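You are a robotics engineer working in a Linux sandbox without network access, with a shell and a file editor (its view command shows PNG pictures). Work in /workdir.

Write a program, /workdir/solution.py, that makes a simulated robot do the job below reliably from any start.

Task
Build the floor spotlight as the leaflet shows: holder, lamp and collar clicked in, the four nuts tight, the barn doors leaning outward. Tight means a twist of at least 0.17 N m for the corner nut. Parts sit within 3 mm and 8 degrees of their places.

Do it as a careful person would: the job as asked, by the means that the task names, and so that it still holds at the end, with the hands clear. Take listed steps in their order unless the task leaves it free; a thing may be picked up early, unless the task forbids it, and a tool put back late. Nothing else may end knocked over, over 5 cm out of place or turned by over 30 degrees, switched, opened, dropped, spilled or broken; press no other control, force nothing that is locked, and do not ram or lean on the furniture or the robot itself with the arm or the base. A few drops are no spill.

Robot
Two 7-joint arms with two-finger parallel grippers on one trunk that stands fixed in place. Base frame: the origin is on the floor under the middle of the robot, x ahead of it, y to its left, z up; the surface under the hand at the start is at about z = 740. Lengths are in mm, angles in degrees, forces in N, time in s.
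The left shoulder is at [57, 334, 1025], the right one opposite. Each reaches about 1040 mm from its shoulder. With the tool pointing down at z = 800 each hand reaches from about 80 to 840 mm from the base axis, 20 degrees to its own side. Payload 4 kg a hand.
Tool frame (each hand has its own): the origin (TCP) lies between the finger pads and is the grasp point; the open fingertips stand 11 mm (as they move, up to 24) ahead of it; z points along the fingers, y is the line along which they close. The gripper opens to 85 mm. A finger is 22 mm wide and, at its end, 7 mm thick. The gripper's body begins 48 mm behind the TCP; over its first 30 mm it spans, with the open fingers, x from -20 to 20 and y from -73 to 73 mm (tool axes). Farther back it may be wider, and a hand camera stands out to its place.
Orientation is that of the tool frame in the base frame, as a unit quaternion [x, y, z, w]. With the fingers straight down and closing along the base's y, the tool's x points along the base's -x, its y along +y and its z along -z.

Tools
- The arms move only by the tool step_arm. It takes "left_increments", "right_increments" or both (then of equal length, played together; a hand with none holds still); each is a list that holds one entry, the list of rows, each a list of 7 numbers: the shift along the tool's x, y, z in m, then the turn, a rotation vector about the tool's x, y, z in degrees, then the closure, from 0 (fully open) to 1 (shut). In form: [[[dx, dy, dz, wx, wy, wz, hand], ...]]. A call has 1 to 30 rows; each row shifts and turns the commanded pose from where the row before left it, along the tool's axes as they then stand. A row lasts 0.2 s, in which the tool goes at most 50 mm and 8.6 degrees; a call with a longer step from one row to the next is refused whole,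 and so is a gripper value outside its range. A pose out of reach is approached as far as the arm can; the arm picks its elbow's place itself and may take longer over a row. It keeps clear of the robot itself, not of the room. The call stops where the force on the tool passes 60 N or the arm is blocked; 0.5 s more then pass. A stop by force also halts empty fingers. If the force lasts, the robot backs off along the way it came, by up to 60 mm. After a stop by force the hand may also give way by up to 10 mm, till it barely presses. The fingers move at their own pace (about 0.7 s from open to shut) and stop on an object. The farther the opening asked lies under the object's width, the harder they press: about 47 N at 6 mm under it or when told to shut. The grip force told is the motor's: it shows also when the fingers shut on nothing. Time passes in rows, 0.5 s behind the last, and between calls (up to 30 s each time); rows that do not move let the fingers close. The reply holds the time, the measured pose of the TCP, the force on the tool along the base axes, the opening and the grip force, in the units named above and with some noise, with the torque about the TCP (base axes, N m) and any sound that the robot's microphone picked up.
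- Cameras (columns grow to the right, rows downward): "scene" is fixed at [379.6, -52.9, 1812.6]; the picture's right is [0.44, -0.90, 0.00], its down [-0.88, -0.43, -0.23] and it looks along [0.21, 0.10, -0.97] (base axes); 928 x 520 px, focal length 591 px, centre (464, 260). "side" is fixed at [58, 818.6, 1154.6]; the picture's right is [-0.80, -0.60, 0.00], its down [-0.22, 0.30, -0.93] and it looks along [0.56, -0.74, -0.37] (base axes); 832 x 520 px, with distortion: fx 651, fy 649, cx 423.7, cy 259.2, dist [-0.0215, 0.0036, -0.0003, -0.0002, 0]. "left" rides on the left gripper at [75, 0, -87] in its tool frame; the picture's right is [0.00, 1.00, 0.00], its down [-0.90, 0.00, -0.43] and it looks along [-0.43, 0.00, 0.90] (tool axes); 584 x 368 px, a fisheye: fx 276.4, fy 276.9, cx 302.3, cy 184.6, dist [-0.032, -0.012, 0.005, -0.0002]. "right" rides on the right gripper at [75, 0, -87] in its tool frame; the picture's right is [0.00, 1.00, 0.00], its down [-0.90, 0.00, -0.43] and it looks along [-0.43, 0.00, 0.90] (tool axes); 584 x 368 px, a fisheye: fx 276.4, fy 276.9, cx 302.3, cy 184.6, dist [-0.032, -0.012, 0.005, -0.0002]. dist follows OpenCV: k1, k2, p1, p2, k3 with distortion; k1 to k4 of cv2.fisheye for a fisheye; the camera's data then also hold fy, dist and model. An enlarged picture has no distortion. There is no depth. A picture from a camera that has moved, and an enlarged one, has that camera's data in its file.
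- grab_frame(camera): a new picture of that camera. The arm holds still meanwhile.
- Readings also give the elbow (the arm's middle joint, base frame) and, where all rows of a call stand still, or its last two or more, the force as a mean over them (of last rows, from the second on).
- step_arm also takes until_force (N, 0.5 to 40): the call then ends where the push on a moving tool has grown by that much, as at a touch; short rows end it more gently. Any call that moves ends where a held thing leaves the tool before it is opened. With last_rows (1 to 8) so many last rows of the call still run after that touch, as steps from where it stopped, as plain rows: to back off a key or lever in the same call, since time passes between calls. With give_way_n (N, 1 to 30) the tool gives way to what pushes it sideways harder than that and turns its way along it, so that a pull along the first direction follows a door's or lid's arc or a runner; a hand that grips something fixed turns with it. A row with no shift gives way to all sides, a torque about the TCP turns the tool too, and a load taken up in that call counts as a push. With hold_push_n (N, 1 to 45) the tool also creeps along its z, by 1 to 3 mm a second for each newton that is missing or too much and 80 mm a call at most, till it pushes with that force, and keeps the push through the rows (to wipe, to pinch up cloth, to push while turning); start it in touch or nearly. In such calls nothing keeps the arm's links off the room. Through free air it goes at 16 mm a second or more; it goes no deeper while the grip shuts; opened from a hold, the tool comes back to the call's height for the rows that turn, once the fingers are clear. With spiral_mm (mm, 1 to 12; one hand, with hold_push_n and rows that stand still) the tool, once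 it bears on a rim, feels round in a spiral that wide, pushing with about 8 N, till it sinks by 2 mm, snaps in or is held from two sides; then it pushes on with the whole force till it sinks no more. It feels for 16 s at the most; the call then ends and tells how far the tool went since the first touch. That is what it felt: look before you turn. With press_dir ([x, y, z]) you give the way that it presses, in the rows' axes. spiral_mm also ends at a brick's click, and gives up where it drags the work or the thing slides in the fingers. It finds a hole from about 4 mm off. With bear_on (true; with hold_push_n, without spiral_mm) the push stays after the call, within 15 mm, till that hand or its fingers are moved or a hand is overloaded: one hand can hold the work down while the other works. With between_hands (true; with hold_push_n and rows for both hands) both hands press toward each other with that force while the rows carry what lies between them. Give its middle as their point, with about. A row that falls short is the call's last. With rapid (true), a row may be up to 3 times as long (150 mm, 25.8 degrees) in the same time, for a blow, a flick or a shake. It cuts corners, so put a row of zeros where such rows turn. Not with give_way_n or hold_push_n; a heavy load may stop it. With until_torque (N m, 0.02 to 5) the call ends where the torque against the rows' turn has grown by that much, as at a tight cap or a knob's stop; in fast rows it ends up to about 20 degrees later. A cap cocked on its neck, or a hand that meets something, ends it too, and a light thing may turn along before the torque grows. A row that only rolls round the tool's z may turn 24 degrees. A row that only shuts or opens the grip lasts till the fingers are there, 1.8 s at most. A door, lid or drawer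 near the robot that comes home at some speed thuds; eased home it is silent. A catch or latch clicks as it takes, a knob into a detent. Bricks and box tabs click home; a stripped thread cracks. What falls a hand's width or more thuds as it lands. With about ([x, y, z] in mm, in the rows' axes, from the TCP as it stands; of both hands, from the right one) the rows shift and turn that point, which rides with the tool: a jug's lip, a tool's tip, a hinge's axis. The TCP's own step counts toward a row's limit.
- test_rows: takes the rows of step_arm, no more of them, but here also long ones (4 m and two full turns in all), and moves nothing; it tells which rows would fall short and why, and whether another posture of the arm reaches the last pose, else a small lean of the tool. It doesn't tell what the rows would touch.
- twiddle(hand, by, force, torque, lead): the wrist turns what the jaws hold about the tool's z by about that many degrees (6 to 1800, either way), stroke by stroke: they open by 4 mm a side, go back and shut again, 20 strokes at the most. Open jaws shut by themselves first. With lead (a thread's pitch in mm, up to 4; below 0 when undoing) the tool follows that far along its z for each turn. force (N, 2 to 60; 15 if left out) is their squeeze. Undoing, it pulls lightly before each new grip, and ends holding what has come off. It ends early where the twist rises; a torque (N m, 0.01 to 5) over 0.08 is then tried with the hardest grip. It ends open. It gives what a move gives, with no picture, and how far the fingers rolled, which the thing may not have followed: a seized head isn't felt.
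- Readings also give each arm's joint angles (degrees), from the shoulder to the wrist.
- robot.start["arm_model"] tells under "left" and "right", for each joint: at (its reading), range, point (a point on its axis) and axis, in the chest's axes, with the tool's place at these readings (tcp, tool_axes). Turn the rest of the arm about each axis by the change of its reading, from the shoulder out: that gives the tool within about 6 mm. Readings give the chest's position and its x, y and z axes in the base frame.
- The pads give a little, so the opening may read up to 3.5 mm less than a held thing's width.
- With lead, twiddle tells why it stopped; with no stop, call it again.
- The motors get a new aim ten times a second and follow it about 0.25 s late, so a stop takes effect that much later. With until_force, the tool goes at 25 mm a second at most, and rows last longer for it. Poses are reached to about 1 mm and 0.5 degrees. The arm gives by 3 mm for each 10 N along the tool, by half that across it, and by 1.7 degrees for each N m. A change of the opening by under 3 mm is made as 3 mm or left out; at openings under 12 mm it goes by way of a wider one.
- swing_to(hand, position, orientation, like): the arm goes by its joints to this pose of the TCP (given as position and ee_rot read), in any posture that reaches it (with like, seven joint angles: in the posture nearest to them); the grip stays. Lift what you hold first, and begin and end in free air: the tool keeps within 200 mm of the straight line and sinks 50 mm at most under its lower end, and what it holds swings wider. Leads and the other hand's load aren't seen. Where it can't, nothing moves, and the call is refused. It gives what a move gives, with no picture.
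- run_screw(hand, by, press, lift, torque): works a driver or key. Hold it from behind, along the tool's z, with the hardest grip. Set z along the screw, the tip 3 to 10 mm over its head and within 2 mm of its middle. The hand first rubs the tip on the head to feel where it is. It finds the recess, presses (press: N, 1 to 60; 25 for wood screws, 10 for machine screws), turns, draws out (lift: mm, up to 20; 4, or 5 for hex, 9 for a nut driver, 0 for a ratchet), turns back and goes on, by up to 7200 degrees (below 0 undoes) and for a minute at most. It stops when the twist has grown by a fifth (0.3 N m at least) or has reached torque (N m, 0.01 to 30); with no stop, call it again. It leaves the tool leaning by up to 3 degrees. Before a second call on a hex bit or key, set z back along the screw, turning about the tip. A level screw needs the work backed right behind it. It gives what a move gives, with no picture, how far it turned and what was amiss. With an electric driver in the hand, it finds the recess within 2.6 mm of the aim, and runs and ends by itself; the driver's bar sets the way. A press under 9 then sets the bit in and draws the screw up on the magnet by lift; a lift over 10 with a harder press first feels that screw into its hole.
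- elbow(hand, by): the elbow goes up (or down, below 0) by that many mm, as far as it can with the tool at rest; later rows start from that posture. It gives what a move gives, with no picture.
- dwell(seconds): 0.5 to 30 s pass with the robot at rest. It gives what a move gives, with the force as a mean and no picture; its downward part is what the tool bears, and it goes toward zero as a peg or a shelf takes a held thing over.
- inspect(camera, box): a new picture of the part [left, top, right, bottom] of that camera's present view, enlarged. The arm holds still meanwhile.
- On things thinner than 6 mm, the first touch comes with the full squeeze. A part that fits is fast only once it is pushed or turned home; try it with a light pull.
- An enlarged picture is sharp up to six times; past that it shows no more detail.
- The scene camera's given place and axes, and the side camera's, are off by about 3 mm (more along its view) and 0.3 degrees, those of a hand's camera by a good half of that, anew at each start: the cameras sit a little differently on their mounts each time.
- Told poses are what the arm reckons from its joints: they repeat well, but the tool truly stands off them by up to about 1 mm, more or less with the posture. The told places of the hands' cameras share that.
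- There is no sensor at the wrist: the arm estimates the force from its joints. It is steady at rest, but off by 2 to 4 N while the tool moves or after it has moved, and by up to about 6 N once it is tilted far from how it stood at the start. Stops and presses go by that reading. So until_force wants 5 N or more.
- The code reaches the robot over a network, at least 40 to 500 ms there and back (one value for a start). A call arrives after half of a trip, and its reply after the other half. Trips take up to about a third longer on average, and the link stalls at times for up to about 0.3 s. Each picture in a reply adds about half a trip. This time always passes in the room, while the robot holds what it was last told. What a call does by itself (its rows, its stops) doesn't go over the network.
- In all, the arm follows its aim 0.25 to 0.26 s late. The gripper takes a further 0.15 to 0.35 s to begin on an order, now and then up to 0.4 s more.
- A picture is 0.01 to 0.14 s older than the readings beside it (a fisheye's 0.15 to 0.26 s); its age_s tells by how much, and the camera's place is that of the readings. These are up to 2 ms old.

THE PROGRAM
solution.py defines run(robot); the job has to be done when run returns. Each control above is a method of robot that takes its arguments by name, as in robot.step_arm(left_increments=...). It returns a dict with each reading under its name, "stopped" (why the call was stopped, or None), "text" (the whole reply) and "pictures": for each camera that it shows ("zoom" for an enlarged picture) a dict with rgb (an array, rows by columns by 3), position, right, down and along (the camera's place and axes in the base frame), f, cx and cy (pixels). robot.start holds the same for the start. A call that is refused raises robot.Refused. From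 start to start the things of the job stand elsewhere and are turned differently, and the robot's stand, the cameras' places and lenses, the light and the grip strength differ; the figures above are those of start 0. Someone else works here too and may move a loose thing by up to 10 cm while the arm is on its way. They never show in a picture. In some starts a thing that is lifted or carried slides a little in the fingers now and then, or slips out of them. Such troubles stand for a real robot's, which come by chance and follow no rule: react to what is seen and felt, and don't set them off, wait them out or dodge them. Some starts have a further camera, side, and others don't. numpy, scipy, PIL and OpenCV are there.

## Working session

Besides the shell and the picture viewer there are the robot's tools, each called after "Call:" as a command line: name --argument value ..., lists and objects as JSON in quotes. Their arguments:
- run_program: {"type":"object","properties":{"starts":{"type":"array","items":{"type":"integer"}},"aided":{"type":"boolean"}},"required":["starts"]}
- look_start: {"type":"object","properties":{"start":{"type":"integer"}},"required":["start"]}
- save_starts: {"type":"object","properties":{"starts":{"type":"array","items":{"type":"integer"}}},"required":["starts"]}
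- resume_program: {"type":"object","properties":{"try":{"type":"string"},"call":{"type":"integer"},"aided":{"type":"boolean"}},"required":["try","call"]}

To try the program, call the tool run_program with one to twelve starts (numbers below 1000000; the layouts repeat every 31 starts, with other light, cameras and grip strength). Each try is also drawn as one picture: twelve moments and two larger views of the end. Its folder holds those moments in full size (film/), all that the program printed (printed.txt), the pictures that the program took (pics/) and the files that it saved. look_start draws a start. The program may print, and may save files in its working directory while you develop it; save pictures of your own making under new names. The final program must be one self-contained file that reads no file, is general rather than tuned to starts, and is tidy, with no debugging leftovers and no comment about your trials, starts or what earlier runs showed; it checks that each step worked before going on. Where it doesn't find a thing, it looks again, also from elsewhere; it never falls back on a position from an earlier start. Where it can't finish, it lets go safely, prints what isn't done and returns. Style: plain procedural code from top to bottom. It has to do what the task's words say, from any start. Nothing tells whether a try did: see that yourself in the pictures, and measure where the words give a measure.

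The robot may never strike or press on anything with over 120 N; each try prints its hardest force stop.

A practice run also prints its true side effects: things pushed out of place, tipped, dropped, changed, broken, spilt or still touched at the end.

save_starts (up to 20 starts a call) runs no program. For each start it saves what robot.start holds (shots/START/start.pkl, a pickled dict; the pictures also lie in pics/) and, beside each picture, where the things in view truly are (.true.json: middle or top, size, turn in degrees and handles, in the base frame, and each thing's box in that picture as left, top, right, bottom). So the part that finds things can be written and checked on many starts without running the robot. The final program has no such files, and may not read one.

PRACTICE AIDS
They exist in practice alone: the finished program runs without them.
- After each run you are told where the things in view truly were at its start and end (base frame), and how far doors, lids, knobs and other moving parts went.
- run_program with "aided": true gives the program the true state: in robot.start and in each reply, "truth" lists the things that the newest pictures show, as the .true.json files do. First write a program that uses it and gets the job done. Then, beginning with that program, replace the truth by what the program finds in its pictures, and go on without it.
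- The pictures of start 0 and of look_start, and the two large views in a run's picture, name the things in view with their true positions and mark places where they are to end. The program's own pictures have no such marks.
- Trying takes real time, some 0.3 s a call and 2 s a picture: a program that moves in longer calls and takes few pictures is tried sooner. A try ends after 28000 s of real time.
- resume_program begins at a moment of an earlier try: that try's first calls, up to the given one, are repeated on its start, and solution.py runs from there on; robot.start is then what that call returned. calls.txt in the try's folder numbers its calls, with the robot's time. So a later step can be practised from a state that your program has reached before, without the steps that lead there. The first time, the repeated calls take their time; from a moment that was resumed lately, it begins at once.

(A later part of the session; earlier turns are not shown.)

Call:
run_program --starts '[219,225,227,229,236,237,238,239,240,241,244,247]' --aided true

```text
start 219: the program ran to its end; ended at 2254 s after 1418 calls; force stops 0; side effects: none; picture: runs/038_start219/film.png
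truly, at the start (base frame, mm): spotlight chassis middle [626.0, 67.0, 806.0], turned 0.0 degrees; reflector middle [739.0, 401.0, 755.0], turned 107.0 degrees; spill ring middle [817.0, 491.0, 750.0], turned -177.0 degrees; louvred panel middle [499.0, 295.0, 786.0], turned -97.0 degrees; plain panel middle [541.0, 290.0, 786.0], turned -97.0 degrees; louvred panel middle [582.0, 284.0, 786.0], turned -97.0 degrees; plain panel middle [624.0, 279.0, 786.0], turned -97.0 degrees; lens mount middle [608.0, -119.0, 755.0], turned -115.0 degrees; stepped lens middle [428.0, 17.0, 749.0], turned -172.0 degrees; amber filter middle [419.0, -217.0, 752.0], turned 166.0 degrees; barn door leaf middle [649.0, 443.0, 747.0], turned 43.0 degrees; barn door leaf middle [536.0, 480.0, 742.0], turned -72.0 degrees; barn door leaf middle [754.0, 246.0, 744.0], turned 57.0 degrees; barn door leaf middle [581.0, 558.0, 744.0], turned 166.0 degrees; lamp holder middle [648.0, 370.0, 752.0], turned 0.0 degrees; lamp capsule middle [683.0, 583.0, 747.0], turned 84.0 degrees
truly, at the end (base frame, mm): spotlight chassis middle [626.0, 67.0, 806.0], turned 1.0 degrees; reflector middle [626.0, 66.0, 789.0], turned 123.0 degrees; spill ring middle [626.0, 66.0, 808.0], turned -174.0 degrees; louvred panel middle [626.0, 111.0, 814.0], turned -179.0 degrees; plain panel middle [671.0, 67.0, 814.0], turned 91.0 degrees; louvred panel middle [627.0, 22.0, 814.0], turned -180.0 degrees; plain panel middle [582.0, 65.0, 814.0], turned 91.0 degrees; lens mount middle [627.0, 66.0, 861.0], turned -89.0 degrees; stepped lens middle [627.0, 66.0, 870.0], turned -127.0 degrees; amber filter middle [627.0, 66.0, 892.0], turned 1.0 degrees; barn door leaf middle [581.0, 66.0, 901.0], turned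 91.0 degrees; barn door leaf middle [672.0, 67.0, 901.0], turned -89.0 degrees; barn door leaf middle [627.0, 20.0, 901.0], turned -179.0 degrees; barn door leaf middle [626.0, 112.0, 901.0], turned 1.0 degrees; lamp holder middle [626.0, 67.0, 786.0], turned -30.0 degrees; lamp capsule middle [626.0, 67.0, 809.0], turned -144.0 degrees
The spotlight is built.
calls 1418 sim 2254 real 3109 cpu 107 steps 20

start 225: the program ran to its end; ended at 2802 s after 1456 calls; force stops 0; side effects: none; picture: runs/038_start225/film.png
truly, at the start (base frame, mm): spotlight chassis middle [702.0, 119.0, 806.0], turned -161.0 degrees; reflector middle [688.0, 491.0, 755.0], turned -43.0 degrees; spill ring middle [867.0, 322.0, 750.0], turned 66.0 degrees; louvred panel middle [508.0, 253.0, 786.0], turned -86.0 degrees; plain panel middle [549.0, 256.0, 786.0], turned -86.0 degrees; louvred panel middle [591.0, 259.0, 786.0], turned -86.0 degrees; plain panel middle [633.0, 262.0, 786.0], turned -86.0 degrees; lens mount middle [715.0, -129.0, 755.0], turned -170.0 degrees; stepped lens middle [493.0, 65.0, 749.0], turned -14.0 degrees; amber filter middle [548.0, -37.0, 752.0], turned -59.0 degrees; barn door leaf middle [543.0, 439.0, 744.0], turned 13.0 degrees; barn door leaf middle [478.0, 154.0, 744.0], turned -78.0 degrees; barn door leaf middle [584.0, 514.0, 744.0], turned -162.0 degrees; barn door leaf middle [697.0, 376.0, 744.0], turned 123.0 degrees; lamp holder middle [565.0, 138.0, 752.0], turned 130.0 degrees; lamp capsule middle [581.0, 391.0, 753.0], turned 5.0 degrees
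truly, at the end (base frame, mm): spotlight chassis middle [702.0, 119.0, 806.0], turned -161.0 degrees; reflector middle [702.0, 118.0, 789.0], turned -24.0 degrees; spill ring middle [703.0, 118.0, 808.0], turned 82.0 degrees; louvred panel middle [687.0, 161.0, 814.0], turned 19.0 degrees; plain panel middle [659.0, 104.0, 814.0], turned -71.0 degrees; louvred panel middle [717.0, 76.0, 814.0], turned 19.0 degrees; plain panel middle [744.0, 133.0, 814.0], turned -71.0 degrees; lens mount middle [703.0, 119.0, 861.0], turned -161.0 degrees; stepped lens middle [702.0, 120.0, 870.0], turned 138.0 degrees; amber filter middle [703.0, 119.0, 892.0], turned -160.0 degrees; barn door leaf middle [687.0, 162.0, 901.0], turned 19.0 degrees; barn door leaf middle [746.0, 134.0, 901.0], turned -71.0 degrees; barn door leaf middle [717.0, 76.0, 901.0], turned -161.0 degrees; barn door leaf middle [659.0, 105.0, 901.0], turned 109.0 degrees; lamp holder middle [702.0, 119.0, 786.0], turned 90.0 degrees; lamp capsule middle [702.0, 119.0, 809.0], turned -22.0 degrees
plain panel: the plain panel will not go in
The spotlight is built.
calls 1456 sim 2802 real 3866 cpu 116 steps 20

start 227: the program ran to its end; ended at 2681 s after 1737 calls; force stops 0; side effects: none; picture: runs/038_start227/film.png
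truly, at the start (base frame, mm): spotlight chassis middle [611.0, 157.0, 806.0], turned -177.0 degrees; reflector middle [834.0, 411.0, 755.0], turned 22.0 degrees; spill ring middle [422.0, 350.0, 750.0], turned -116.0 degrees; louvred panel middle [489.0, 316.0, 786.0], turned -87.0 degrees; plain panel middle [531.0, 318.0, 786.0], turned -87.0 degrees; louvred panel middle [573.0, 320.0, 786.0], turned -87.0 degrees; plain panel middle [615.0, 323.0, 786.0], turned -87.0 degrees; lens mount middle [745.0, -64.0, 754.0], turned 29.0 degrees; stepped lens middle [794.0, -266.0, 749.0], turned -123.0 degrees; amber filter middle [555.0, -223.0, 752.0], turned 141.0 degrees; barn door leaf middle [666.0, 336.0, 746.0], turned 85.0 degrees; barn door leaf middle [757.0, 583.0, 744.0], turned 1.0 degrees; barn door leaf middle [432.0, 217.0, 744.0], turned -54.0 degrees; barn door leaf middle [549.0, 608.0, 744.0], turned 2.0 degrees; lamp holder middle [738.0, 512.0, 752.0], turned -56.0 degrees; lamp capsule middle [794.0, 267.0, 747.0], turned -172.0 degrees
truly, at the end (base frame, mm): spotlight chassis middle [611.0, 157.0, 806.0], turned -177.0 degrees; reflector middle [612.0, 156.0, 789.0], turned -66.0 degrees; spill ring middle [612.0, 156.0, 808.0], turned -159.0 degrees; louvred panel middle [609.0, 201.0, 814.0], turned 3.0 degrees; plain panel middle [567.0, 154.0, 814.0], turned -87.0 degrees; louvred panel middle [615.0, 112.0, 814.0], turned 3.0 degrees; plain panel middle [656.0, 159.0, 814.0], turned -87.0 degrees; lens mount middle [612.0, 157.0, 861.0], turned 3.0 degrees; stepped lens middle [611.0, 157.0, 870.0], turned -72.0 degrees; amber filter middle [611.0, 157.0, 892.0], turned -177.0 degrees; barn door leaf middle [566.0, 154.0, 901.0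], turned 94.0 degrees; barn door leaf middle [608.0, 203.0, 901.0], turned 4.0 degrees; barn door leaf middle [657.0, 160.0, 901.0], turned -86.0 degrees; barn door leaf middle [614.0, 111.0, 901.0], turned -176.0 degrees; lamp holder middle [611.0, 157.0, 786.0], turned 157.0 degrees; lamp capsule middle [611.0, 157.0, 809.0], turned 37.0 degrees
collar: the collar has not clicked
The spotlight is built.
calls 1737 sim 2681 real 3733 cpu 140 steps 20

start 229: the program ran to its end; ended at 2302 s after 1425 calls; force stops 0; side effects: none; picture: runs/038_start229/film.png
truly, at the start (base frame, mm): spotlight chassis middle [620.0, 108.0, 806.0], turned -17.0 degrees; reflector middle [400.0, 559.0, 755.0], turned -122.0 degrees; spill ring middle [504.0, 545.0, 750.0], turned 128.0 degrees; louvred panel middle [421.0, 280.0, 786.0], turned -88.0 degrees; plain panel middle [463.0, 282.0, 786.0], turned -88.0 degrees; louvred panel middle [505.0, 283.0, 786.0], turned -88.0 degrees; plain panel middle [547.0, 285.0, 786.0], turned -88.0 degrees; lens mount middle [622.0, -88.0, 755.0], turned -88.0 degrees; stepped lens middle [482.0, -105.0, 749.0], turned -28.0 degrees; amber filter middle [780.0, -265.0, 752.0], turned -17.0 degrees; barn door leaf middle [367.0, 320.0, 746.0], turned 90.0 degrees; barn door leaf middle [393.0, 41.0, 744.0], turned -64.0 degrees; barn door leaf middle [516.0, 449.0, 751.0], turned -84.0 degrees; barn door leaf middle [681.0, 447.0, 744.0], turned 68.0 degrees; lamp holder middle [599.0, 257.0, 752.0], turned -138.0 degrees; lamp capsule middle [469.0, 172.0, 747.0], turned -147.0 degrees
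truly, at the end (base frame, mm): spotlight chassis middle [620.0, 108.0, 806.0], turned -17.0 degrees; reflector middle [620.0, 108.0, 789.0], turned -139.0 degrees; spill ring middle [621.0, 108.0, 808.0], turned 126.0 degrees; louvred panel middle [607.0, 65.0, 814.0], turned -17.0 degrees; plain panel middle [663.0, 95.0, 814.0], turned -107.0 degrees; louvred panel middle [633.0, 150.0, 814.0], turned -17.0 degrees; plain panel middle [577.0, 121.0, 814.0], turned -107.0 degrees; lens mount middle [620.0, 108.0, 861.0], turned -107.0 degrees; stepped lens middle [620.0, 108.0, 870.0], turned 150.0 degrees; amber filter middle [621.0, 108.0, 892.0], turned -17.0 degrees; barn door leaf middle [606.0, 65.0, 901.0], turned 163.0 degrees; barn door leaf middle [634.0, 152.0, 901.0], turned -17.0 degrees; barn door leaf middle [664.0, 95.0, 901.0], turned -107.0 degrees; barn door leaf middle [576.0, 122.0, 901.0], turned 73.0 degrees; lamp holder middle [620.0, 108.0, 786.0], turned 99.0 degrees; lamp capsule middle [620.0, 108.0, 809.0], turned 127.0 degrees
The spotlight is built.
calls 1425 sim 2302 real 3126 cpu 121 steps 20

start 236: the program ran to its end; ended at 2987 s after 1627 calls; force stops 0; side effects: none; picture: runs/038_start236/film.png
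truly, at the start (base frame, mm): spotlight chassis middle [685.0, -76.0, 806.0], turned -91.0 degrees; reflector middle [738.0, 226.0, 755.0], turned -65.0 degrees; spill ring middle [628.0, 299.0, 750.0], turned 5.0 degrees; louvred panel middle [579.0, 117.0, 786.0], turned -91.0 degrees; plain panel middle [621.0, 116.0, 786.0], turned -91.0 degrees; louvred panel middle [663.0, 115.0, 786.0], turned -91.0 degrees; plain panel middle [705.0, 115.0, 786.0], turned -91.0 degrees; lens mount middle [701.0, -273.0, 754.0], turned 105.0 degrees; stepped lens middle [537.0, -191.0, 749.0], turned -112.0 degrees; amber filter middle [548.0, -455.0, 752.0], turned -118.0 degrees; barn door leaf middle [829.0, 201.0, 744.0], turned -124.0 degrees; barn door leaf middle [555.0, 7.0, 744.0], turned -20.0 degrees; barn door leaf middle [752.0, 317.0, 744.0], turned 28.0 degrees; barn door leaf middle [517.0, 161.0, 746.0], turned 121.0 degrees; lamp holder middle [813.0, -8.0, 752.0], turned 16.0 degrees; lamp capsule middle [940.0, 175.0, 747.0], turned -39.0 degrees
truly, at the end (base frame, mm): spotlight chassis middle [685.0, -76.0, 806.0], turned -91.0 degrees; reflector middle [684.0, -76.0, 789.0], turned -97.0 degrees; spill ring middle [685.0, -77.0, 808.0], turned -71.0 degrees; louvred panel middle [730.0, -76.0, 814.0], turned 89.0 degrees; plain panel middle [685.0, -30.0, 814.0], turned 179.0 degrees; louvred panel middle [640.0, -76.0, 814.0], turned -91.0 degrees; plain panel middle [685.0, -122.0, 814.0], turned -1.0 degrees; lens mount middle [685.0, -76.0, 861.0], turned 179.0 degrees; stepped lens middle [685.0, -76.0, 870.0], turned -126.0 degrees; amber filter middle [686.0, -76.0, 892.0], turned -91.0 degrees; barn door leaf middle [684.0, -122.0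, 901.0], turned 179.0 degrees; barn door leaf middle [686.0, -30.0, 901.0], turned -1.0 degrees; barn door leaf middle [731.0, -77.0, 901.0], turned -91.0 degrees; barn door leaf middle [640.0, -74.0, 901.0], turned 89.0 degrees; lamp holder middle [685.0, -76.0, 786.0], turned 75.0 degrees; lamp capsule middle [685.0, -76.0, 809.0], turned 84.0 degrees
lamp: the lamp is not where it was
ring: the ring has slipped
ring: the ring is not where it was
collar: the arm was stopped on its way
collar: the collar is not where it was
leaf: the arm was stopped on its way
leaf: the leaf is not where it was
The spotlight is built.
calls 1627 sim 2987 real 4161 cpu 182 steps 20

start 237: the program ran to its end; ended at 2450 s after 1451 calls; force stops 0; side effects: none; picture: runs/038_start237/film.png
truly, at the start (base frame, mm): spotlight chassis middle [615.0, -92.0, 806.0], turned 152.0 degrees; reflector middle [844.0, 291.0, 755.0], turned 70.0 degrees; spill ring middle [632.0, 408.0, 750.0], turned -25.0 degrees; louvred panel middle [468.0, 122.0, 786.0], turned -98.0 degrees; plain panel middle [510.0, 116.0, 786.0], turned -98.0 degrees; louvred panel middle [551.0, 110.0, 786.0], turned -98.0 degrees; plain panel middle [593.0, 104.0, 786.0], turned -98.0 degrees; lens mount middle [532.0, -302.0, 753.0], turned 162.0 degrees; stepped lens middle [412.0, -68.0, 749.0], turned 120.0 degrees; amber filter middle [383.0, -165.0, 752.0], turned 78.0 degrees; barn door leaf middle [530.0, 355.0, 744.0], turned 25.0 degrees; barn door leaf middle [457.0, 18.0, 744.0], turned -39.0 degrees; barn door leaf middle [670.0, 88.0, 749.0], turned 105.0 degrees; barn door leaf middle [603.0, 179.0, 745.0], turned 156.0 degrees; lamp holder middle [679.0, 313.0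, 752.0], turned -19.0 degrees; lamp capsule middle [776.0, 108.0, 747.0], turned -14.0 degrees
truly, at the end (base frame, mm): spotlight chassis middle [615.0, -92.0, 806.0], turned 152.0 degrees; reflector middle [615.0, -92.0, 789.0], turned 45.0 degrees; spill ring middle [615.0, -93.0, 808.0], turned -55.0 degrees; louvred panel middle [595.0, -131.0, 814.0], turned 152.0 degrees; plain panel middle [575.0, -70.0, 814.0], turned -118.0 degrees; louvred panel middle [637.0, -52.0, 814.0], turned 152.0 degrees; plain panel middle [655.0, -113.0, 814.0], turned -118.0 degrees; lens mount middle [616.0, -92.0, 861.0], turned 152.0 degrees; stepped lens middle [616.0, -92.0, 870.0], turned 151.0 degrees; amber filter middle [615.0, -91.0, 892.0], turned 152.0 degrees; barn door leaf middle [594.0, -132.0, 901.0], turned 152.0 degrees; barn door leaf middle [656.0, -114.0, 901.0], turned -118.0 degrees; barn door leaf middle [637.0, -51.0, 901.0], turned -28.0 degrees; barn door leaf middle [575.0, -70.0, 901.0], turned 62.0 degrees; lamp holder middle [615.0, -92.0, 786.0], turned -32.0 degrees; lamp capsule middle [615.0, -92.0, 809.0], turned 112.0 degrees
louvred panel: the louvred panel has slipped
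louvred panel: the louvred panel is not where it was
The spotlight is built.
calls 1451 sim 2450 real 3389 cpu 133 steps 20

start 238: the program ran to its end; ended at 2360 s after 1431 calls; force stops 0; side effects: none; picture: runs/038_start238/film.png
truly, at the start (base frame, mm): spotlight chassis middle [698.0, -89.0, 806.0], turned 179.0 degrees; reflector middle [634.0, 402.0, 755.0], turned -145.0 degrees; spill ring middle [672.0, 219.0, 750.0], turned 92.0 degrees; louvred panel middle [501.0, 95.0, 786.0], turned -92.0 degrees; plain panel middle [542.0, 93.0, 786.0], turned -92.0 degrees; louvred panel middle [584.0, 91.0, 786.0], turned -92.0 degrees; plain panel middle [626.0, 89.0, 786.0], turned -92.0 degrees; lens mount middle [724.0, -313.0, 753.0], turned 71.0 degrees; stepped lens middle [435.0, -280.0, 749.0], turned -25.0 degrees; amber filter middle [552.0, -125.0, 752.0], turned -171.0 degrees; barn door leaf middle [444.0, 119.0, 744.0], turned -8.0 degrees; barn door leaf middle [780.0, 130.0, 751.0], turned -155.0 degrees; barn door leaf middle [515.0, -16.0, 744.0], turned 81.0 degrees; barn door leaf middle [525.0, 336.0, 744.0], turned 81.0 degrees; lamp holder middle [877.0, 308.0, 752.0], turned 71.0 degrees; lamp capsule middle [817.0, 222.0, 747.0], turned -153.0 degrees
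truly, at the end (base frame, mm): spotlight chassis middle [698.0, -89.0, 806.0], turned 179.0 degrees; reflector middle [698.0, -89.0, 789.0], turned -116.0 degrees; spill ring middle [698.0, -90.0, 808.0], turned 106.0 degrees; louvred panel middle [696.0, -134.0, 814.0], turned 179.0 degrees; plain panel middle [652.0, -88.0, 814.0], turned -91.0 degrees; louvred panel middle [698.0, -43.0, 814.0], turned 179.0 degrees; plain panel middle [742.0, -89.0, 814.0], turned -91.0 degrees; lens mount middle [698.0, -89.0, 861.0], turned 89.0 degrees; stepped lens middle [698.0, -88.0, 870.0], turned 32.0 degrees; amber filter middle [697.0, -89.0, 892.0], turned 179.0 degrees; barn door leaf middle [698.0, -43.0, 901.0], turned -1.0 degrees; barn door leaf middle [652.0, -88.0, 901.0], turned 89.0 degrees; barn door leaf middle [697.0, -135.0, 901.0], turned 179.0 degrees; barn door leaf middle [744.0, -89.0, 901.0], turned -91.0 degrees; lamp holder middle [698.0, -89.0, 786.0], turned 74.0 degrees; lamp capsule middle [698.0, -89.0, 809.0], turned 3.0 degrees
The spotlight is built.
calls 1431 sim 2360 real 3597 cpu 128 steps 20

start 239: the program ran to its end; ended at 3026 s after 1604 calls; force stops 0; side effects: none; picture: runs/038_start239/film.png
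truly, at the start (base frame, mm): spotlight chassis middle [663.0, -74.0, 806.0], turned -103.0 degrees; reflector middle [494.0, 180.0, 755.0], turned -56.0 degrees; spill ring middle [832.0, 268.0, 750.0], turned 87.0 degrees; louvred panel middle [576.0, 147.0, 786.0], turned -105.0 degrees; plain panel middle [616.0, 136.0, 786.0], turned -105.0 degrees; louvred panel middle [657.0, 125.0, 786.0], turned -105.0 degrees; plain panel middle [698.0, 115.0, 786.0], turned -105.0 degrees; lens mount middle [668.0, -267.0, 755.0], turned 128.0 degrees; stepped lens middle [472.0, -253.0, 749.0], turned -111.0 degrees; amber filter middle [787.0, -114.0, 752.0], turned 9.0 degrees; barn door leaf middle [777.0, 188.0, 744.0], turned -166.0 degrees; barn door leaf middle [710.0, 383.0, 744.0], turned 78.0 degrees; barn door leaf middle [817.0, 35.0, 744.0], turned 174.0 degrees; barn door leaf middle [641.0, 210.0, 751.0], turned 53.0 degrees; lamp holder middle [468.0, -37.0, 752.0], turned 175.0 degrees; lamp capsule middle [489.0, 7.0, 747.0], turned -137.0 degrees
truly, at the end (base frame, mm): spotlight chassis middle [662.0, -74.0, 806.0], turned -103.0 degrees; reflector middle [663.0, -74.0, 789.0], turned 22.0 degrees; spill ring middle [663.0, -75.0, 808.0], turned 72.0 degrees; louvred panel middle [706.0, -84.0, 814.0], turned -103.0 degrees; plain panel middle [672.0, -30.0, 814.0], turned 167.0 degrees; louvred panel middle [619.0, -65.0, 814.0], turned -103.0 degrees; plain panel middle [653.0, -119.0, 814.0], turned -13.0 degrees; lens mount middle [663.0, -75.0, 861.0], turned -103.0 degrees; stepped lens middle [662.0, -75.0, 870.0], turned -33.0 degrees; amber filter middle [663.0, -75.0, 892.0], turned -103.0 degrees; barn door leaf middle [673.0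, -30.0, 901.0], turned -13.0 degrees; barn door leaf middle [707.0, -85.0, 901.0], turned -103.0 degrees; barn door leaf middle [618.0, -65.0, 901.0], turned 77.0 degrees; barn door leaf middle [652.0, -119.0, 901.0], turned 167.0 degrees; lamp holder middle [662.0, -74.0, 786.0], turned 117.0 degrees; lamp capsule middle [662.0, -74.0, 809.0], turned -23.0 degrees
leaf: the leaf could not be gripped
The spotlight is built.
calls 1604 sim 3026 real 3847 cpu 195 steps 20

start 240: the program ran to its end; ended at 2264 s after 1516 calls; force stops 0; side effects: none; picture: runs/038_start240/film.png
truly, at the start (base frame, mm): spotlight chassis middle [564.0, -5.0, 806.0], turned 58.0 degrees; reflector middle [865.0, 213.0, 755.0], turned 111.0 degrees; spill ring middle [549.0, 461.0, 750.0], turned -179.0 degrees; louvred panel middle [522.0, 166.0, 786.0], turned -98.0 degrees; plain panel middle [565.0, 164.0, 786.0], turned -98.0 degrees; louvred panel middle [607.0, 158.0, 786.0], turned -98.0 degrees; plain panel middle [648.0, 152.0, 786.0], turned -98.0 degrees; lens mount middle [692.0, -212.0, 754.0], turned 91.0 degrees; stepped lens middle [514.0, -465.0, 749.0], turned 65.0 degrees; amber filter middle [734.0, -99.0, 752.0], turned -168.0 degrees; barn door leaf middle [443.0, 61.0, 744.0], turned 79.0 degrees; barn door leaf middle [539.0, 234.0, 753.0], turned 161.0 degrees; barn door leaf middle [844.0, 387.0, 744.0], turned 150.0 degrees; barn door leaf middle [746.0, 86.0, 744.0], turned 91.0 degrees; lamp holder middle [454.0, 154.0, 752.0], turned 65.0 degrees; lamp capsule middle [717.0, 166.0, 748.0], turned 155.0 degrees
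truly, at the end (base frame, mm): spotlight chassis middle [564.0, -5.0, 806.0], turned 58.0 degrees; reflector middle [564.0, -5.0, 789.0], turned 94.0 degrees; spill ring middle [564.0, -5.0, 808.0], turned 163.0 degrees; louvred panel middle [527.0, 20.0, 814.0], turned -122.0 degrees; plain panel middle [588.0, 33.0, 814.0], turned -32.0 degrees; louvred panel middle [603.0, -29.0, 814.0], turned 58.0 degrees; plain panel middle [540.0, -43.0, 814.0], turned -32.0 degrees; lens mount middle [565.0, -4.0, 861.0], turned 147.0 degrees; stepped lens middle [565.0, -4.0, 870.0], turned -150.0 degrees; amber filter middle [565.0, -4.0, 892.0], turned 58.0 degrees; barn door leaf middle [540.0, -43.0, 901.0], turned 148.0 degrees; barn door leaf middle [590.0, 34.0, 901.0], turned -32.0 degrees; barn door leaf middle [603.0, -29.0, 901.0], turned -122.0 degrees; barn door leaf middle [526.0, 20.0, 901.0], turned 58.0 degrees; lamp holder middle [564.0, -5.0, 786.0], turned 122.0 degrees; lamp capsule middle [564.0, -5.0, 809.0], turned -48.0 degrees
mount: the mount has slipped
mount: the mount is not where it was
nut: the arm was stopped on its way
nut: the nut is not where it was
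The spotlight is built.
calls 1516 sim 2264 real 3404 cpu 143 steps 20

start 241: the program ran to its end; ended at 2807 s after 1997 calls; force stops 0; side effects: none; picture: runs/038_start241/film.png
truly, at the start (base frame, mm): spotlight chassis middle [669.0, -45.0, 806.0], turned -100.0 degrees; reflector middle [559.0, 335.0, 755.0], turned 162.0 degrees; spill ring middle [755.0, 260.0, 750.0], turned -96.0 degrees; louvred panel middle [572.0, 130.0, 786.0], turned -99.0 degrees; plain panel middle [613.0, 124.0, 786.0], turned -99.0 degrees; louvred panel middle [655.0, 117.0, 786.0], turned -99.0 degrees; plain panel middle [696.0, 111.0, 786.0], turned -99.0 degrees; lens mount middle [687.0, -267.0, 755.0], turned -22.0 degrees; stepped lens middle [506.0, -23.0, 749.0], turned 93.0 degrees; amber filter middle [547.0, -484.0, 752.0], turned -100.0 degrees; barn door leaf middle [663.0, 294.0, 744.0], turned -139.0 degrees; barn door leaf middle [810.0, -44.0, 744.0], turned 16.0 degrees; barn door leaf middle [944.0, 257.0, 744.0], turned 175.0 degrees; barn door leaf middle [837.0, 366.0, 744.0], turned -72.0 degrees; lamp holder middle [735.0, 372.0, 752.0], turned -50.0 degrees; lamp capsule middle [511.0, 54.0, 747.0], turned 99.0 degrees
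truly, at the end (base frame, mm): spotlight chassis middle [669.0, -45.0, 806.0], turned -100.0 degrees; reflector middle [669.0, -46.0, 789.0], turned -176.0 degrees; spill ring middle [670.0, -46.0, 808.0], turned -105.0 degrees; louvred panel middle [624.0, -37.0, 814.0], turned -100.0 degrees; plain panel middle [676.0, -1.0, 814.0], turned -10.0 degrees; louvred panel middle [713.0, -52.0, 814.0], turned -100.0 degrees; plain panel middle [661.0, -90.0, 814.0], turned -10.0 degrees; lens mount middle [669.0, -45.0, 861.0], turned -10.0 degrees; stepped lens middle [506.0, -23.0, 749.0], turned 93.0 degrees; amber filter middle [547.0, -484.0, 752.0], turned -100.0 degrees; barn door leaf middle [663.0, 294.0, 744.0], turned -139.0 degrees; barn door leaf middle [810.0, -44.0, 744.0], turned 16.0 degrees; barn door leaf middle [944.0, 257.0, 744.0], turned 175.0 degrees; barn door leaf middle [837.0, 366.0, 744.0], turned -72.0 degrees; lamp holder middle [669.0, -45.0, 786.0], turned -47.0 degrees; lamp capsule middle [669.0, -45.0, 809.0], turned 1.0 degrees
reflector: the reflector is not where it was
mount: the arm was stopped on its way
mount: the mount is not where it was
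nut: the arm was stopped on its way
nut: the nut is not where it was
nut: the nut will not go in
nut: the nut is not where it was
nut: no nut is to be seen
nut: no nut is to be seen
nut: no nut is to be seen
Not done: nut, lens, collar, filter, leaf, leaf, leaf, leaf
calls 1997 sim 2807 real 3515 cpu 205 steps 12

start 244: the program ran to its end; ended at 2975 s after 1395 calls; force stops 0; side effects: none; picture: runs/038_start244/film.png
truly, at the start (base frame, mm): spotlight chassis middle [493.0, 207.0, 806.0], turned 113.0 degrees; reflector middle [318.0, 373.0, 755.0], turned -168.0 degrees; spill ring middle [341.0, 611.0, 750.0], turned -48.0 degrees; louvred panel middle [382.0, 340.0, 786.0], turned -76.0 degrees; plain panel middle [423.0, 350.0, 786.0], turned -76.0 degrees; louvred panel middle [464.0, 360.0, 786.0], turned -76.0 degrees; plain panel middle [504.0, 369.0, 786.0], turned -76.0 degrees; lens mount middle [643.0, 35.0, 755.0], turned -77.0 degrees; stepped lens middle [733.0, -89.0, 749.0], turned 58.0 degrees; amber filter middle [571.0, -220.0, 752.0], turned 5.0 degrees; barn door leaf middle [533.0, 447.0, 744.0], turned -138.0 degrees; barn door leaf middle [669.0, 539.0, 744.0], turned -36.0 degrees; barn door leaf middle [437.0, 652.0, 744.0], turned -95.0 degrees; barn door leaf middle [484.0, 524.0, 751.0], turned -103.0 degrees; lamp holder middle [325.0, 504.0, 752.0], turned 10.0 degrees; lamp capsule middle [609.0, 287.0, 747.0], turned 153.0 degrees
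truly, at the end (base frame, mm): spotlight chassis middle [493.0, 207.0, 806.0], turned 113.0 degrees; reflector middle [493.0, 208.0, 789.0], turned 141.0 degrees; spill ring middle [493.0, 208.0, 808.0], turned -26.0 degrees; louvred panel middle [535.0, 225.0, 814.0], turned -67.0 degrees; plain panel middle [476.0, 249.0, 814.0], turned 23.0 degrees; louvred panel middle [451.0, 190.0, 814.0], turned -67.0 degrees; plain panel middle [511.0, 166.0, 814.0], turned 23.0 degrees; lens mount middle [484.0, 256.0, 872.0], turned -68.0 degrees; stepped lens middle [733.0, -89.0, 749.0], turned 58.0 degrees; amber filter middle [571.0, -220.0, 752.0], turned 5.0 degrees; barn door leaf middle [533.0, 447.0, 744.0], turned -138.0 degrees; barn door leaf middle [669.0, 539.0, 744.0], turned -36.0 degrees; barn door leaf middle [437.0, 652.0, 744.0], turned -95.0 degrees; barn door leaf middle [484.0, 524.0, 751.0], turned -103.0 degrees; lamp holder middle [493.0, 207.0, 786.0], turned -167.0 degrees; lamp capsule middle [493.0, 207.0, 809.0], turned -121.0 degrees
mount: the mount has slipped
mount: the mount is not where it was
mount: the arm was stopped on its way
mount: the mount is not where it was
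mount: no mount is to be seen
mount: the mount is not where it was
mount: no mount is to be seen
Not done: mount, nut, nut, nut, nut, lens, collar, filter, leaf, leaf, leaf, leaf
calls 1395 sim 2975 real 3448 cpu 875 steps 8

start 247: the program ran to its end; ended at 2418 s after 1492 calls; force stops 0; side effects: none; picture: runs/038_start247/film.png
truly, at the start (base frame, mm): spotlight chassis middle [602.0, 266.0, 806.0], turned -164.0 degrees; reflector middle [746.0, 599.0, 755.0], turned 111.0 degrees; spill ring middle [612.0, 624.0, 750.0], turned 7.0 degrees; louvred panel middle [479.0, 387.0, 786.0], turned -78.0 degrees; plain panel middle [520.0, 396.0, 786.0], turned -78.0 degrees; louvred panel middle [561.0, 404.0, 786.0], turned -78.0 degrees; plain panel middle [602.0, 413.0, 786.0], turned -78.0 degrees; lens mount middle [601.0, -79.0, 747.0], turned 90.0 degrees; stepped lens middle [519.0, 123.0, 749.0], turned 102.0 degrees; amber filter middle [802.0, -129.0, 752.0], turned 0.0 degrees; barn door leaf middle [447.0, 228.0, 744.0], turned -104.0 degrees; barn door leaf middle [670.0, 733.0, 744.0], turned 10.0 degrees; barn door leaf middle [743.0, 356.0, 744.0], turned -25.0 degrees; barn door leaf middle [411.0, 423.0, 744.0], turned -169.0 degrees; lamp holder middle [658.0, 429.0, 752.0], turned 6.0 degrees; lamp capsule middle [516.0, 628.0, 747.0], turned 71.0 degrees
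truly, at the end (base frame, mm): spotlight chassis middle [603.0, 266.0, 806.0], turned -164.0 degrees; reflector middle [602.0, 266.0, 789.0], turned 81.0 degrees; spill ring middle [603.0, 266.0, 808.0], turned -24.0 degrees; louvred panel middle [614.0, 222.0, 814.0], turned 16.0 degrees; plain panel middle [559.0, 253.0, 814.0], turned -75.0 degrees; louvred panel middle [591.0, 309.0, 814.0], turned 16.0 degrees; plain panel middle [646.0, 277.0, 814.0], turned -74.0 degrees; lens mount middle [603.0, 266.0, 861.0], turned 105.0 degrees; stepped lens middle [603.0, 266.0, 870.0], turned 161.0 degrees; amber filter middle [603.0, 266.0, 892.0], turned -165.0 degrees; barn door leaf middle [648.0, 277.0, 901.0], turned -75.0 degrees; barn door leaf middle [559.0, 254.0, 901.0], turned 105.0 degrees; barn door leaf middle [616.0, 221.0, 901.0], turned -165.0 degrees; barn door leaf middle [592.0, 310.0, 901.0], turned 15.0 degrees; lamp holder middle [603.0, 266.0, 786.0], turned -11.0 degrees; lamp capsule middle [603.0, 266.0, 809.0], turned -93.0 degrees
The spotlight is built.
calls 1492 sim 2418 real 3535 cpu 127 steps 20
```

```bash
cd /workdir
cat dev/sq.sh dev/lg.sh dev/ov.sh; grep -n "TROUBLE\|nut: " runs/038_start241/log.txt | head -20; head -c 1500 runs/038_start241/log.txt
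```

```text
#!/bin/bash
# sq.sh run stepRegex: action-level sequence
grep -E "^STEP|!!|  > |plan " /workdir/runs/$1/log.txt | sed -e 's/  */ /g' | awk '/^STEP/{s=$2; next} {print s, $0}' | grep -E "^($2) " | grep -v "> study\|> recover\|> call_w\|> feel_in\|> survey" | sed -e 's/ t[0-9]* real[0-9]*//' -e 's/ [0-9.]*s$//' -e 's/^[0-9]* *//' -e 's/first://' -e 's/lean/L/g' -e 's/gap/g/g' -e 's/left/l/g' -e 's/right/r/g' -e 's/ the [a-z]* panel//' -e 's/^> //' -e 's/^!! [a-z_]*/!!/' | cut -c1-80 | tr '\n' ';' | cut -c1-${3:-3000}; echo
#!/bin/bash
# lg.sh run from-call to-call [width]: log excerpt without line records
awk -v a=$2 -v b=$3 '{ if (match($0,/#[0-9]+/)) n=substr($0,RSTART+1,RLENGTH-1)+0; if (n>=a && n<=b) print }' /workdir/runs/$1/log.txt | grep -v "${5:-^     line}" | sed -e 's/  */ /g' -e "s/'//g" | cut -c1-${4:-190}
#!/bin/bash
# ov.sh rundir cols height numbers...
d=$1; c=$2; h=$3; shift 3; f=""
for n in "$@"; do f="$f $(ls /workdir/runs/$d/o*_$(printf %03d $n).jpg)"; done
python3 /workdir/dev/mont.py $c $h $f
  > find_chassis #12 t10 real13
  > survey #12 t10 real13
   travel left [197.0 706.0 960.0] ways 1 lack 0 err [-0.3 -0.5 1.1] [0.3 -0.1 -0.1] q [-41  19  38 104 -13  62  14] 9s
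   travel right [197.0 -706.0 960.0] ways 1 lack 0 err [-1.3 0.2 0.0] [0.1 -0.1 0.1] q [-69  18   2 102  -1  60   1] 8s
STEP 0 holder #29
  plan 1.9 first:left lean8 w24 gap25 gc0.5 last:left lean8 w24 gap5 gc0.5  0.4s
   travel left [713.9 378.1 868.5] ways 1 lack 0 err [0.9 -0.5 0.7] [-0.2 0.3 -0.1] q [-7 51 -3 61  0 61 19] 4s
  > refine #32 t44 real57
   locate holder 0.68 at [736.2 371.3 752.8] moved [5.4 -2.8 0.8] [-0.0 -0.1 -0.1] o0034_001.jpg 0.0s
        truth off [-1.2 0.7 -0.8] tilt 0 mine 0 yaw -50.0 mine 2
STEP 0 holder #34
  plan -1.1 first:left lean8 w24 gap25 gc0.5 last:left lean8 w24 gap5 gc0.5  0.3s
  > pick_up #34 t45 real59
   travel left [728.8 373.0 799.1] ways 1 lack 0 err [-0.1 0.9 -0.6] [-0.2 0.2 0.1] q [-6 57 -3 61  0 54 18] 1s
   locate holder 0.82 at [735.8 371.2 752.4] moved [-0.3 -0.1 0.4] [-0.0 -0.1 -0.0] o0039_002.jpg 0.0s
        truth off [-0.8 0.8 -0.4] tilt 0 mine 0 yaw -50.0 mine 167
     line left err [-0.2 0.1 -0.3] [0.2 -0.2 0.3]
   #41 t52 step_arm {'until_force': 8} [732.6 372.4 769.4] F [-0.5 -0.2 0.6] w 32.4 
     line left err [0.0 0.4 -0.0] [0.2 -0.2 0.2]
   shut left 24.0 F [-0.9 -0.1 0.2]
     line left err [-0.1 0.2 0.4] [0.0 0.0 -0.1]
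   locate holder 0.71 at [735.7 371.6 792.4] moved [0.0 -0.1 0.3] [-0.0 -0.1 -0.0] o0045_003.jpg 0.2s
        truth off 
```

View /workdir/runs/038_start241/film.png

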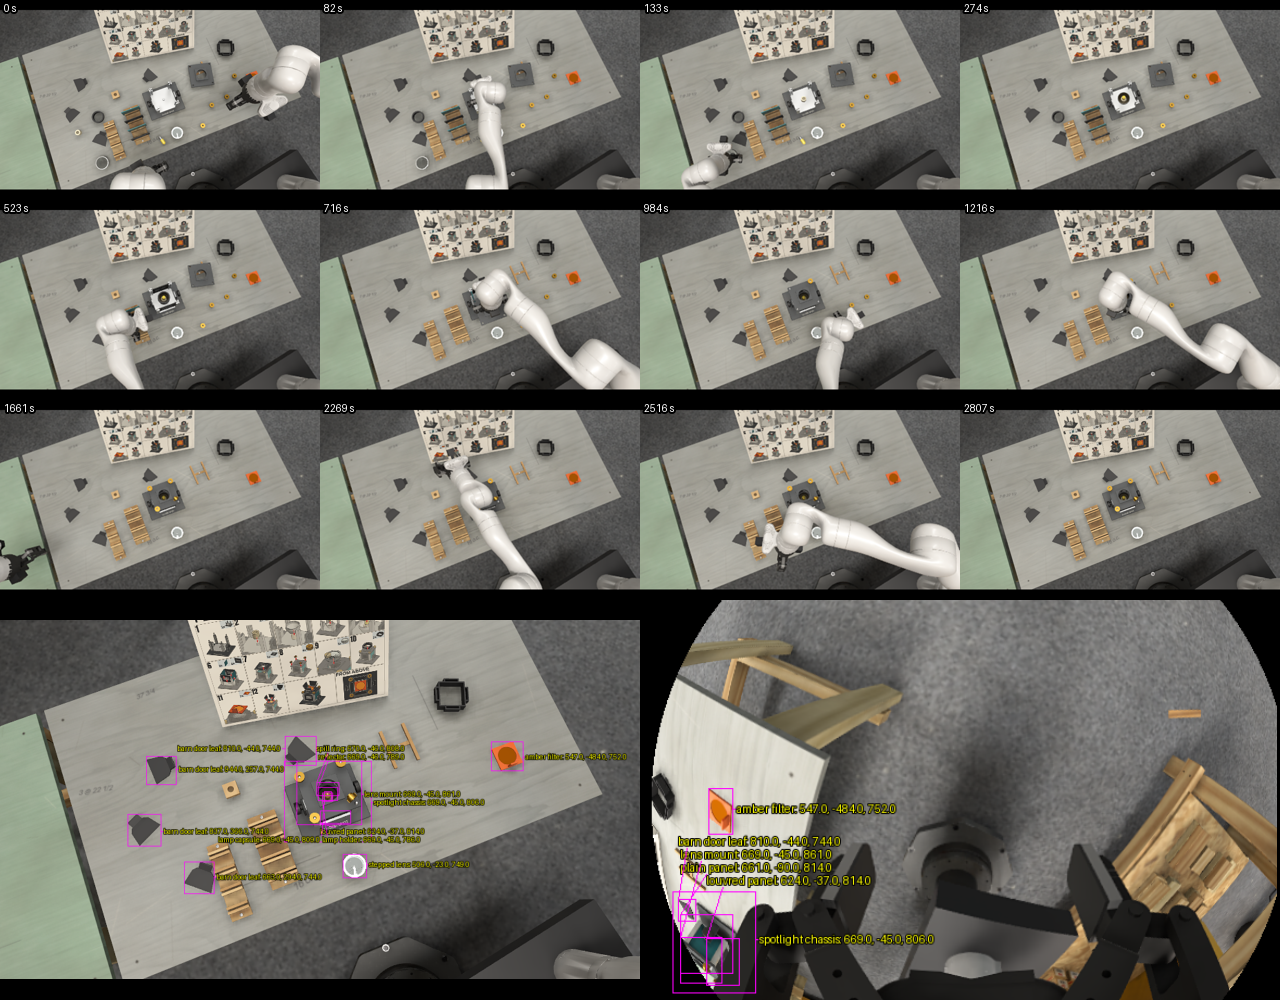

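```bash
cd /workdir && grep -n '!!' runs/038_start241/log.txt | head -12; n=$(grep -n 'nut will not go in' runs/038_start241/log.txt | head -1 | cut -d: -f1); sed -n "$((n-75)),$((n+25))p" runs/038_start241/log.txt | sed -e 's/  */ /g' | grep -v "^ line" | cut -c1-170
```

```text
69:  !! pick_up the reflector is not where it was
514:  !! put_home the arm was stopped on its way
517:  !! recover the mount is not where it was
787:  !! put_home the arm was stopped on its way
790:  !! recover the nut is not where it was
866:  !! put_home the nut will not go in
909:  !! check_seat the nut is not where it was
910:  !! put_home the nut is not where it was
1027:  !! seek no nut is to be seen
1134:  !! seek no nut is to be seen
1241:  !! seek no nut is to be seen
 > recover #907 t1448 real2220
STEP 12 nut #908
 > study #908 t1451 real2222
 travel right [197.0 -706.0 960.0] ways 1 lack 0 err [0.5 -0.7 0.8] [0.1 0.1 0.2] q [-55 18 19 102 -7 61 7] 5s
 travel left [573.1 -127.2 998.0] ways 1 lack 0 err [0.3 -0.3 1.5] [-0.1 -0.2 0.2] q [ 30 53 -18 35 0 85 9] 7s
 travel left [453.5 -94.3 963.8] ways 1 lack 0 err [0.3 0.0 0.5] [0.1 0.2 0.0] q [ 40 23 -10 106 12 19 -11] 2s
 travel left [477.3 -216.1 998.0] ways 1 lack 0 err [-0.0 0.6 -0.3] [-0.1 0.0 -0.1] q [ 60 52 1 36 15 85 -14] 2s
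STEP 12 nut #925
 plan 2.0 first:left lean5 w22 gap25 gc0.6 last:left lean17 w22 gap7 gc0.6 0.9s
 travel left [501.4 -181.2 865.2] ways 1 lack 0 err [0.6 0.3 0.0] [0.2 -0.1 -0.0] q [ 54 58 7 45 -1 75 -70] 3s
 > refine #928 t1482 real2253
 locate nut 0.63 at [514.3 -176.7 744.7] moved [-1.7 0.4 -1.6] [0.9 -2.3 6.1] o0930_162.jpg 0.0s
STEP 12 nut #930
 plan -0.7 first:left lean7 w22 gap25 gc0.8 last:left lean17 w22 gap8 gc0.8 0.7s
 travel left [494.4 -185.1 865.5] ways 1 lack 0 err [-0.5 -0.4 0.3] [-0.2 -0.0 0.1] q [ 45 60 -24 46 28 77 90] 6s
 > refine #933 t1491 real2261
 locate nut 0.41 at [517.0 -176.1 744.5] moved [2.6 0.7 -0.2] [-2.1 1.0 -0.7] o0935_163.jpg 0.0s
STEP 12 nut #935
 plan -0.7 first:left lean6 w22 gap25 gc0.8 last:left lean17 w22 gap8 gc0.8 0.7s
 > pick_up #935 t1492 real2264
 travel left [506.3 -179.0 796.2] ways 1 lack 0 err [-0.4 0.2 0.4] [0.2 0.3 -0.0] q [ 42 64 -24 51 29 67 90] 2s
 locate nut 0.39 at [517.9 -175.9 744.7] moved [0.9 0.2 0.2] [-0.0 0.0 0.0] o0940_164.jpg 0.0s
 #942 t1500 step_arm {'until_force': 8} [510.6 -178.8 765.5] F [-2.6 1.6 0.4] w 30.4 
 shut left 22.0 F [-2.2 1.5 0.4]
 locate nut 0.38 at [517.4 -176.3 784.8] moved [-0.3 -0.3 0.0] [0.7 -1.2 0.1] o0946_165.jpg 0.0s
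 locate nut 0.43 at [516.9 -176.7 785.5] moved [-0.9 -0.6 1.2] [0.7 -1.3 0.1] o0946_166.jpg 0.1s
STEP 12 nut #946
 plan 0.0 last:left lean18 w22 gap8 gc0.8 0.0s
 > put_home #946 t1504 real2277
 travel left [612.0 -84.0 920.9] ways 1 lack 0 err [0.2 0.2 -0.5] [-0.0 0.1 -0.2] q [ 44 47 7 61 5 56 -32] 6s
 locate nut 0.53 at [613.9 -83.9 898.9] moved [0.1 0.2 0.3] [-0.0 0.2 0.0] o0950_167.jpg 0.1s
 locate nut 0.51 at [613.6 -83.8 898.2] moved [-0.3 0.2 -0.2] [-0.1 -0.3 0.0] o0950_168.jpg 0.1s
 locate mount 0.80 at [669.5 -45.7 860.9] moved [0.3 -0.0 0.2] [0.0 -0.1 0.1] o0952_169.jpg 0.1s
 truth off [-0.5 0.7 0.1] tilt 0 mine 0 yaw -10.0 mine 170
 #954 t1514 step_arm {'until_force': 10} [612.0 -84.1 921.1] F [-2.5 0.2 -2.8] w 22.0 
 locate studs 0.00 at [668.8 -45.4 863.4] moved [0.0 0.0 0.0] [0.0 0.0 -0.0] o0956_170.jpg 0.0s
 locate nut 0.61 at [614.2 -84.1 899.9] moved [0.3 -0.0 0.0] [-0.0 0.1 0.0] o0956_171.jpg 0.0s
 > feel_in #956 t1515 real2295
 #958 t1518 step_arm {'until_force': 8} [612.1 -84.2 905.3] F [-1.7 0.0 -3.9] w 22.0 
 #960 t1521 step_arm {'until_force': 6} [611.9 -84.1 900.2] F [-1.8 0.6 -2.8] w 22.0 stopped in row 7 (left hand): the force on the tool changed by as much as was asked; 
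 #962 t1524 step_arm {'until_force': 6} [612.0 -84.5 900.1] F [-1.4 1.4 -2.4] w 22.0 stopped in row 7 (left hand): the force on the tool changed by as much as was asked; 
 #964 t1526 step_arm {'until_force': 6} [612.1 -84.3 900.1] F [-1.9 0.5 -0.6] w 22.0 stopped in row 6 (left hand): the force on the tool changed by as much as was asked; 
 #966 t1529 step_arm {'until_force': 6} [612.1 -84.2 900.0] F [-1.8 0.8 -1.3] w 22.0 stopped in row 7 (left hand): the force on the tool changed by as much as was asked; 
 #968 t1532 step_arm {'until_force': 6} [611.4 -84.0 900.0] F [-1.5 1.8 -0.7] w 22.0 stopped in row 6 (left hand): the force on the tool changed by as much as was asked; 
 #970 t1535 step_arm {'until_force': 6} [612.8 -84.8 900.3] F [-1.8 1.5 -0.8] w 22.0 stopped in row 6 (left hand): the force on the tool changed by as much as was asked; 
 #972 t1537 step_arm {'until_force': 6} [611.8 -83.0 899.7] F [-1.9 1.1 -1.3] w 22.0 stopped in row 7 (left hand): the force on the tool changed by as much as was asked; 
 #974 t1540 step_arm {'until_force': 6} [611.3 -85.6 899.9] F [-0.8 2.3 -1.6] w 22.0 stopped in row 7 (left hand): the force on the tool changed by as much as was asked; 
 #976 t1543 step_arm {'until_force': 6} [613.2 -84.3 900.2] F [-1.6 1.6 -1.9] w 22.0 stopped in row 7 (left hand): the force on the tool changed by as much as was asked; 
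 #978 t1546 step_arm {'until_force': 6} [610.7 -84.2 899.2] F [-1.8 2.4 -2.0] w 22.0 stopped in row 7 (left hand): the force on the tool changed by as much as was asked; 
 #980 t1549 step_arm {'until_force': 6} [612.9 -85.3 900.1] F [-2.2 1.5 -1.9] w 21.6 stopped in row 8 (left hand): the force on the tool changed by as much as was asked; 
 #982 t1552 step_arm {'until_force': 6} [612.5 -82.6 899.6] F [-1.9 0.2 -1.6] w 21.6 stopped in row 7 (left hand): the force on the tool changed by as much as was asked; 
 #984 t1555 step_arm {'until_force': 6} [610.1 -85.2 898.8] F [-1.1 1.5 -1.4] w 21.6 stopped in row 8 (left hand): the force on the tool changed by as much as was asked; 
 #986 t1558 step_arm {'until_force': 6} [614.2 -84.4 900.0] F [-1.5 -0.7 -0.2] w 21.6 stopped in row 6 (left hand): the force on the tool changed by as much as was asked;
 !! put_home the nut will not go in
 > recover #987 t1559 real2385
STEP 12 nut #988
 plan 0.0 last:left lean19 w22 gap7 gc0.8 0.0s
 > put_home #988 t1562 real2388
 travel left [612.5 -85.7 920.1] ways 1 lack 0 err [-0.6 -0.6 -0.1] [0.2 -0.2 0.0] q [ 51 58 20 39 1 80 -76] 2s
 locate nut 0.59 at [614.1 -84.5 898.9] moved [0.6 0.4 -0.3] [0.6 -0.9 0.0] o0992_172.jpg 0.0s
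 locate mount 0.81 at [669.8 -45.7 860.9] moved [0.2 0.0 0.0] [0.1 0.0 -0.1] o0994_173.jpg 0.1s
 truth off [-0.8 0.7 0.1] tilt 0 mine 0 yaw -10.0 mine 170
 #996 t1568 step_arm {'until_force': 10} [613.2 -85.1 920.3] F [-0.7 -0.7 -2.3] w 21.6 
 > call_witness #996 t1568 real2399
 elbow right [-26.7, 64.9, -9.1, 70.9, -60.9, 92.9, 91.5]
 travel right [614.7 -251.4 928.8] ways 1 lack 0 err [0.9 0.1 -0.1] [-0.2 0.2 -0.1] q [-27 65 -9 71 -61 93 92] 7s
 locate mount 0.73 at [668.9 -45.0 860.6] moved [-0.9 0.7 -0.2] [-0.1 -0.0 0.3] o1002_174.jpg 0.1s
 truth off [0.1 -0.0 0.4] tilt 0 mine 0 yaw -10.0 mine 171
 locate studs 0.69 at [668.0 -45.0 863.1] moved [-0.1 -0.3 -0.1] [0.0 -0.0 0.2] o1004_175.jpg 0.1s
 travel right [496.5 -288.7 940.9] ways 1 lack 0 err [0.3 -1.0 -0.4] [0.2 -0.2 -0.2] q [-44 49 -7 123 -79 76 126] 2s
 locate studs 0.61 at [668.3 -44.9 863.4] moved [0.3 0.1 0.3] [-0.0 0.0 0.0] o1008_176.jpg 0.0s
 locate studs 0.65 at [669.0 -45.9 863.8] moved [1.0 -0.9 0.7] [-0.0 -0.0 -0.1] o1010_177.jpg 0.0s
 locate nut 0.51 at [614.6 -82.8 899.1] moved [-0.1 1.1 -0.2] [3.9 -4.8 -0.1] o1010_178.jpg 0.1s
 locate nut 0.50 at [617.6 -80.3 898.5] moved [1.0 2.2 0.5] [-3.2 3.0 -0.4] o1010_179.jpg 0.1s
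 locate nut 0.39 at [614.0 -83.3 905.6] moved [0.5 1.4 4.0] [3.1 -3.2 -0.3] o1010_180.jpg 0.1s
 locate nut 0.45 at [620.1 -79.6 898.5] moved [1.4 1.4 0.4] [3.1 -3.5 1.0] o1010_181.jpg 0.1s
 locate nut 0.35 at [613.4 -85.1 903.0] moved [-0.1 -0.4 -1.2] [-0.0 -1.4 1.4] o1010_182.jpg 0.1s
```

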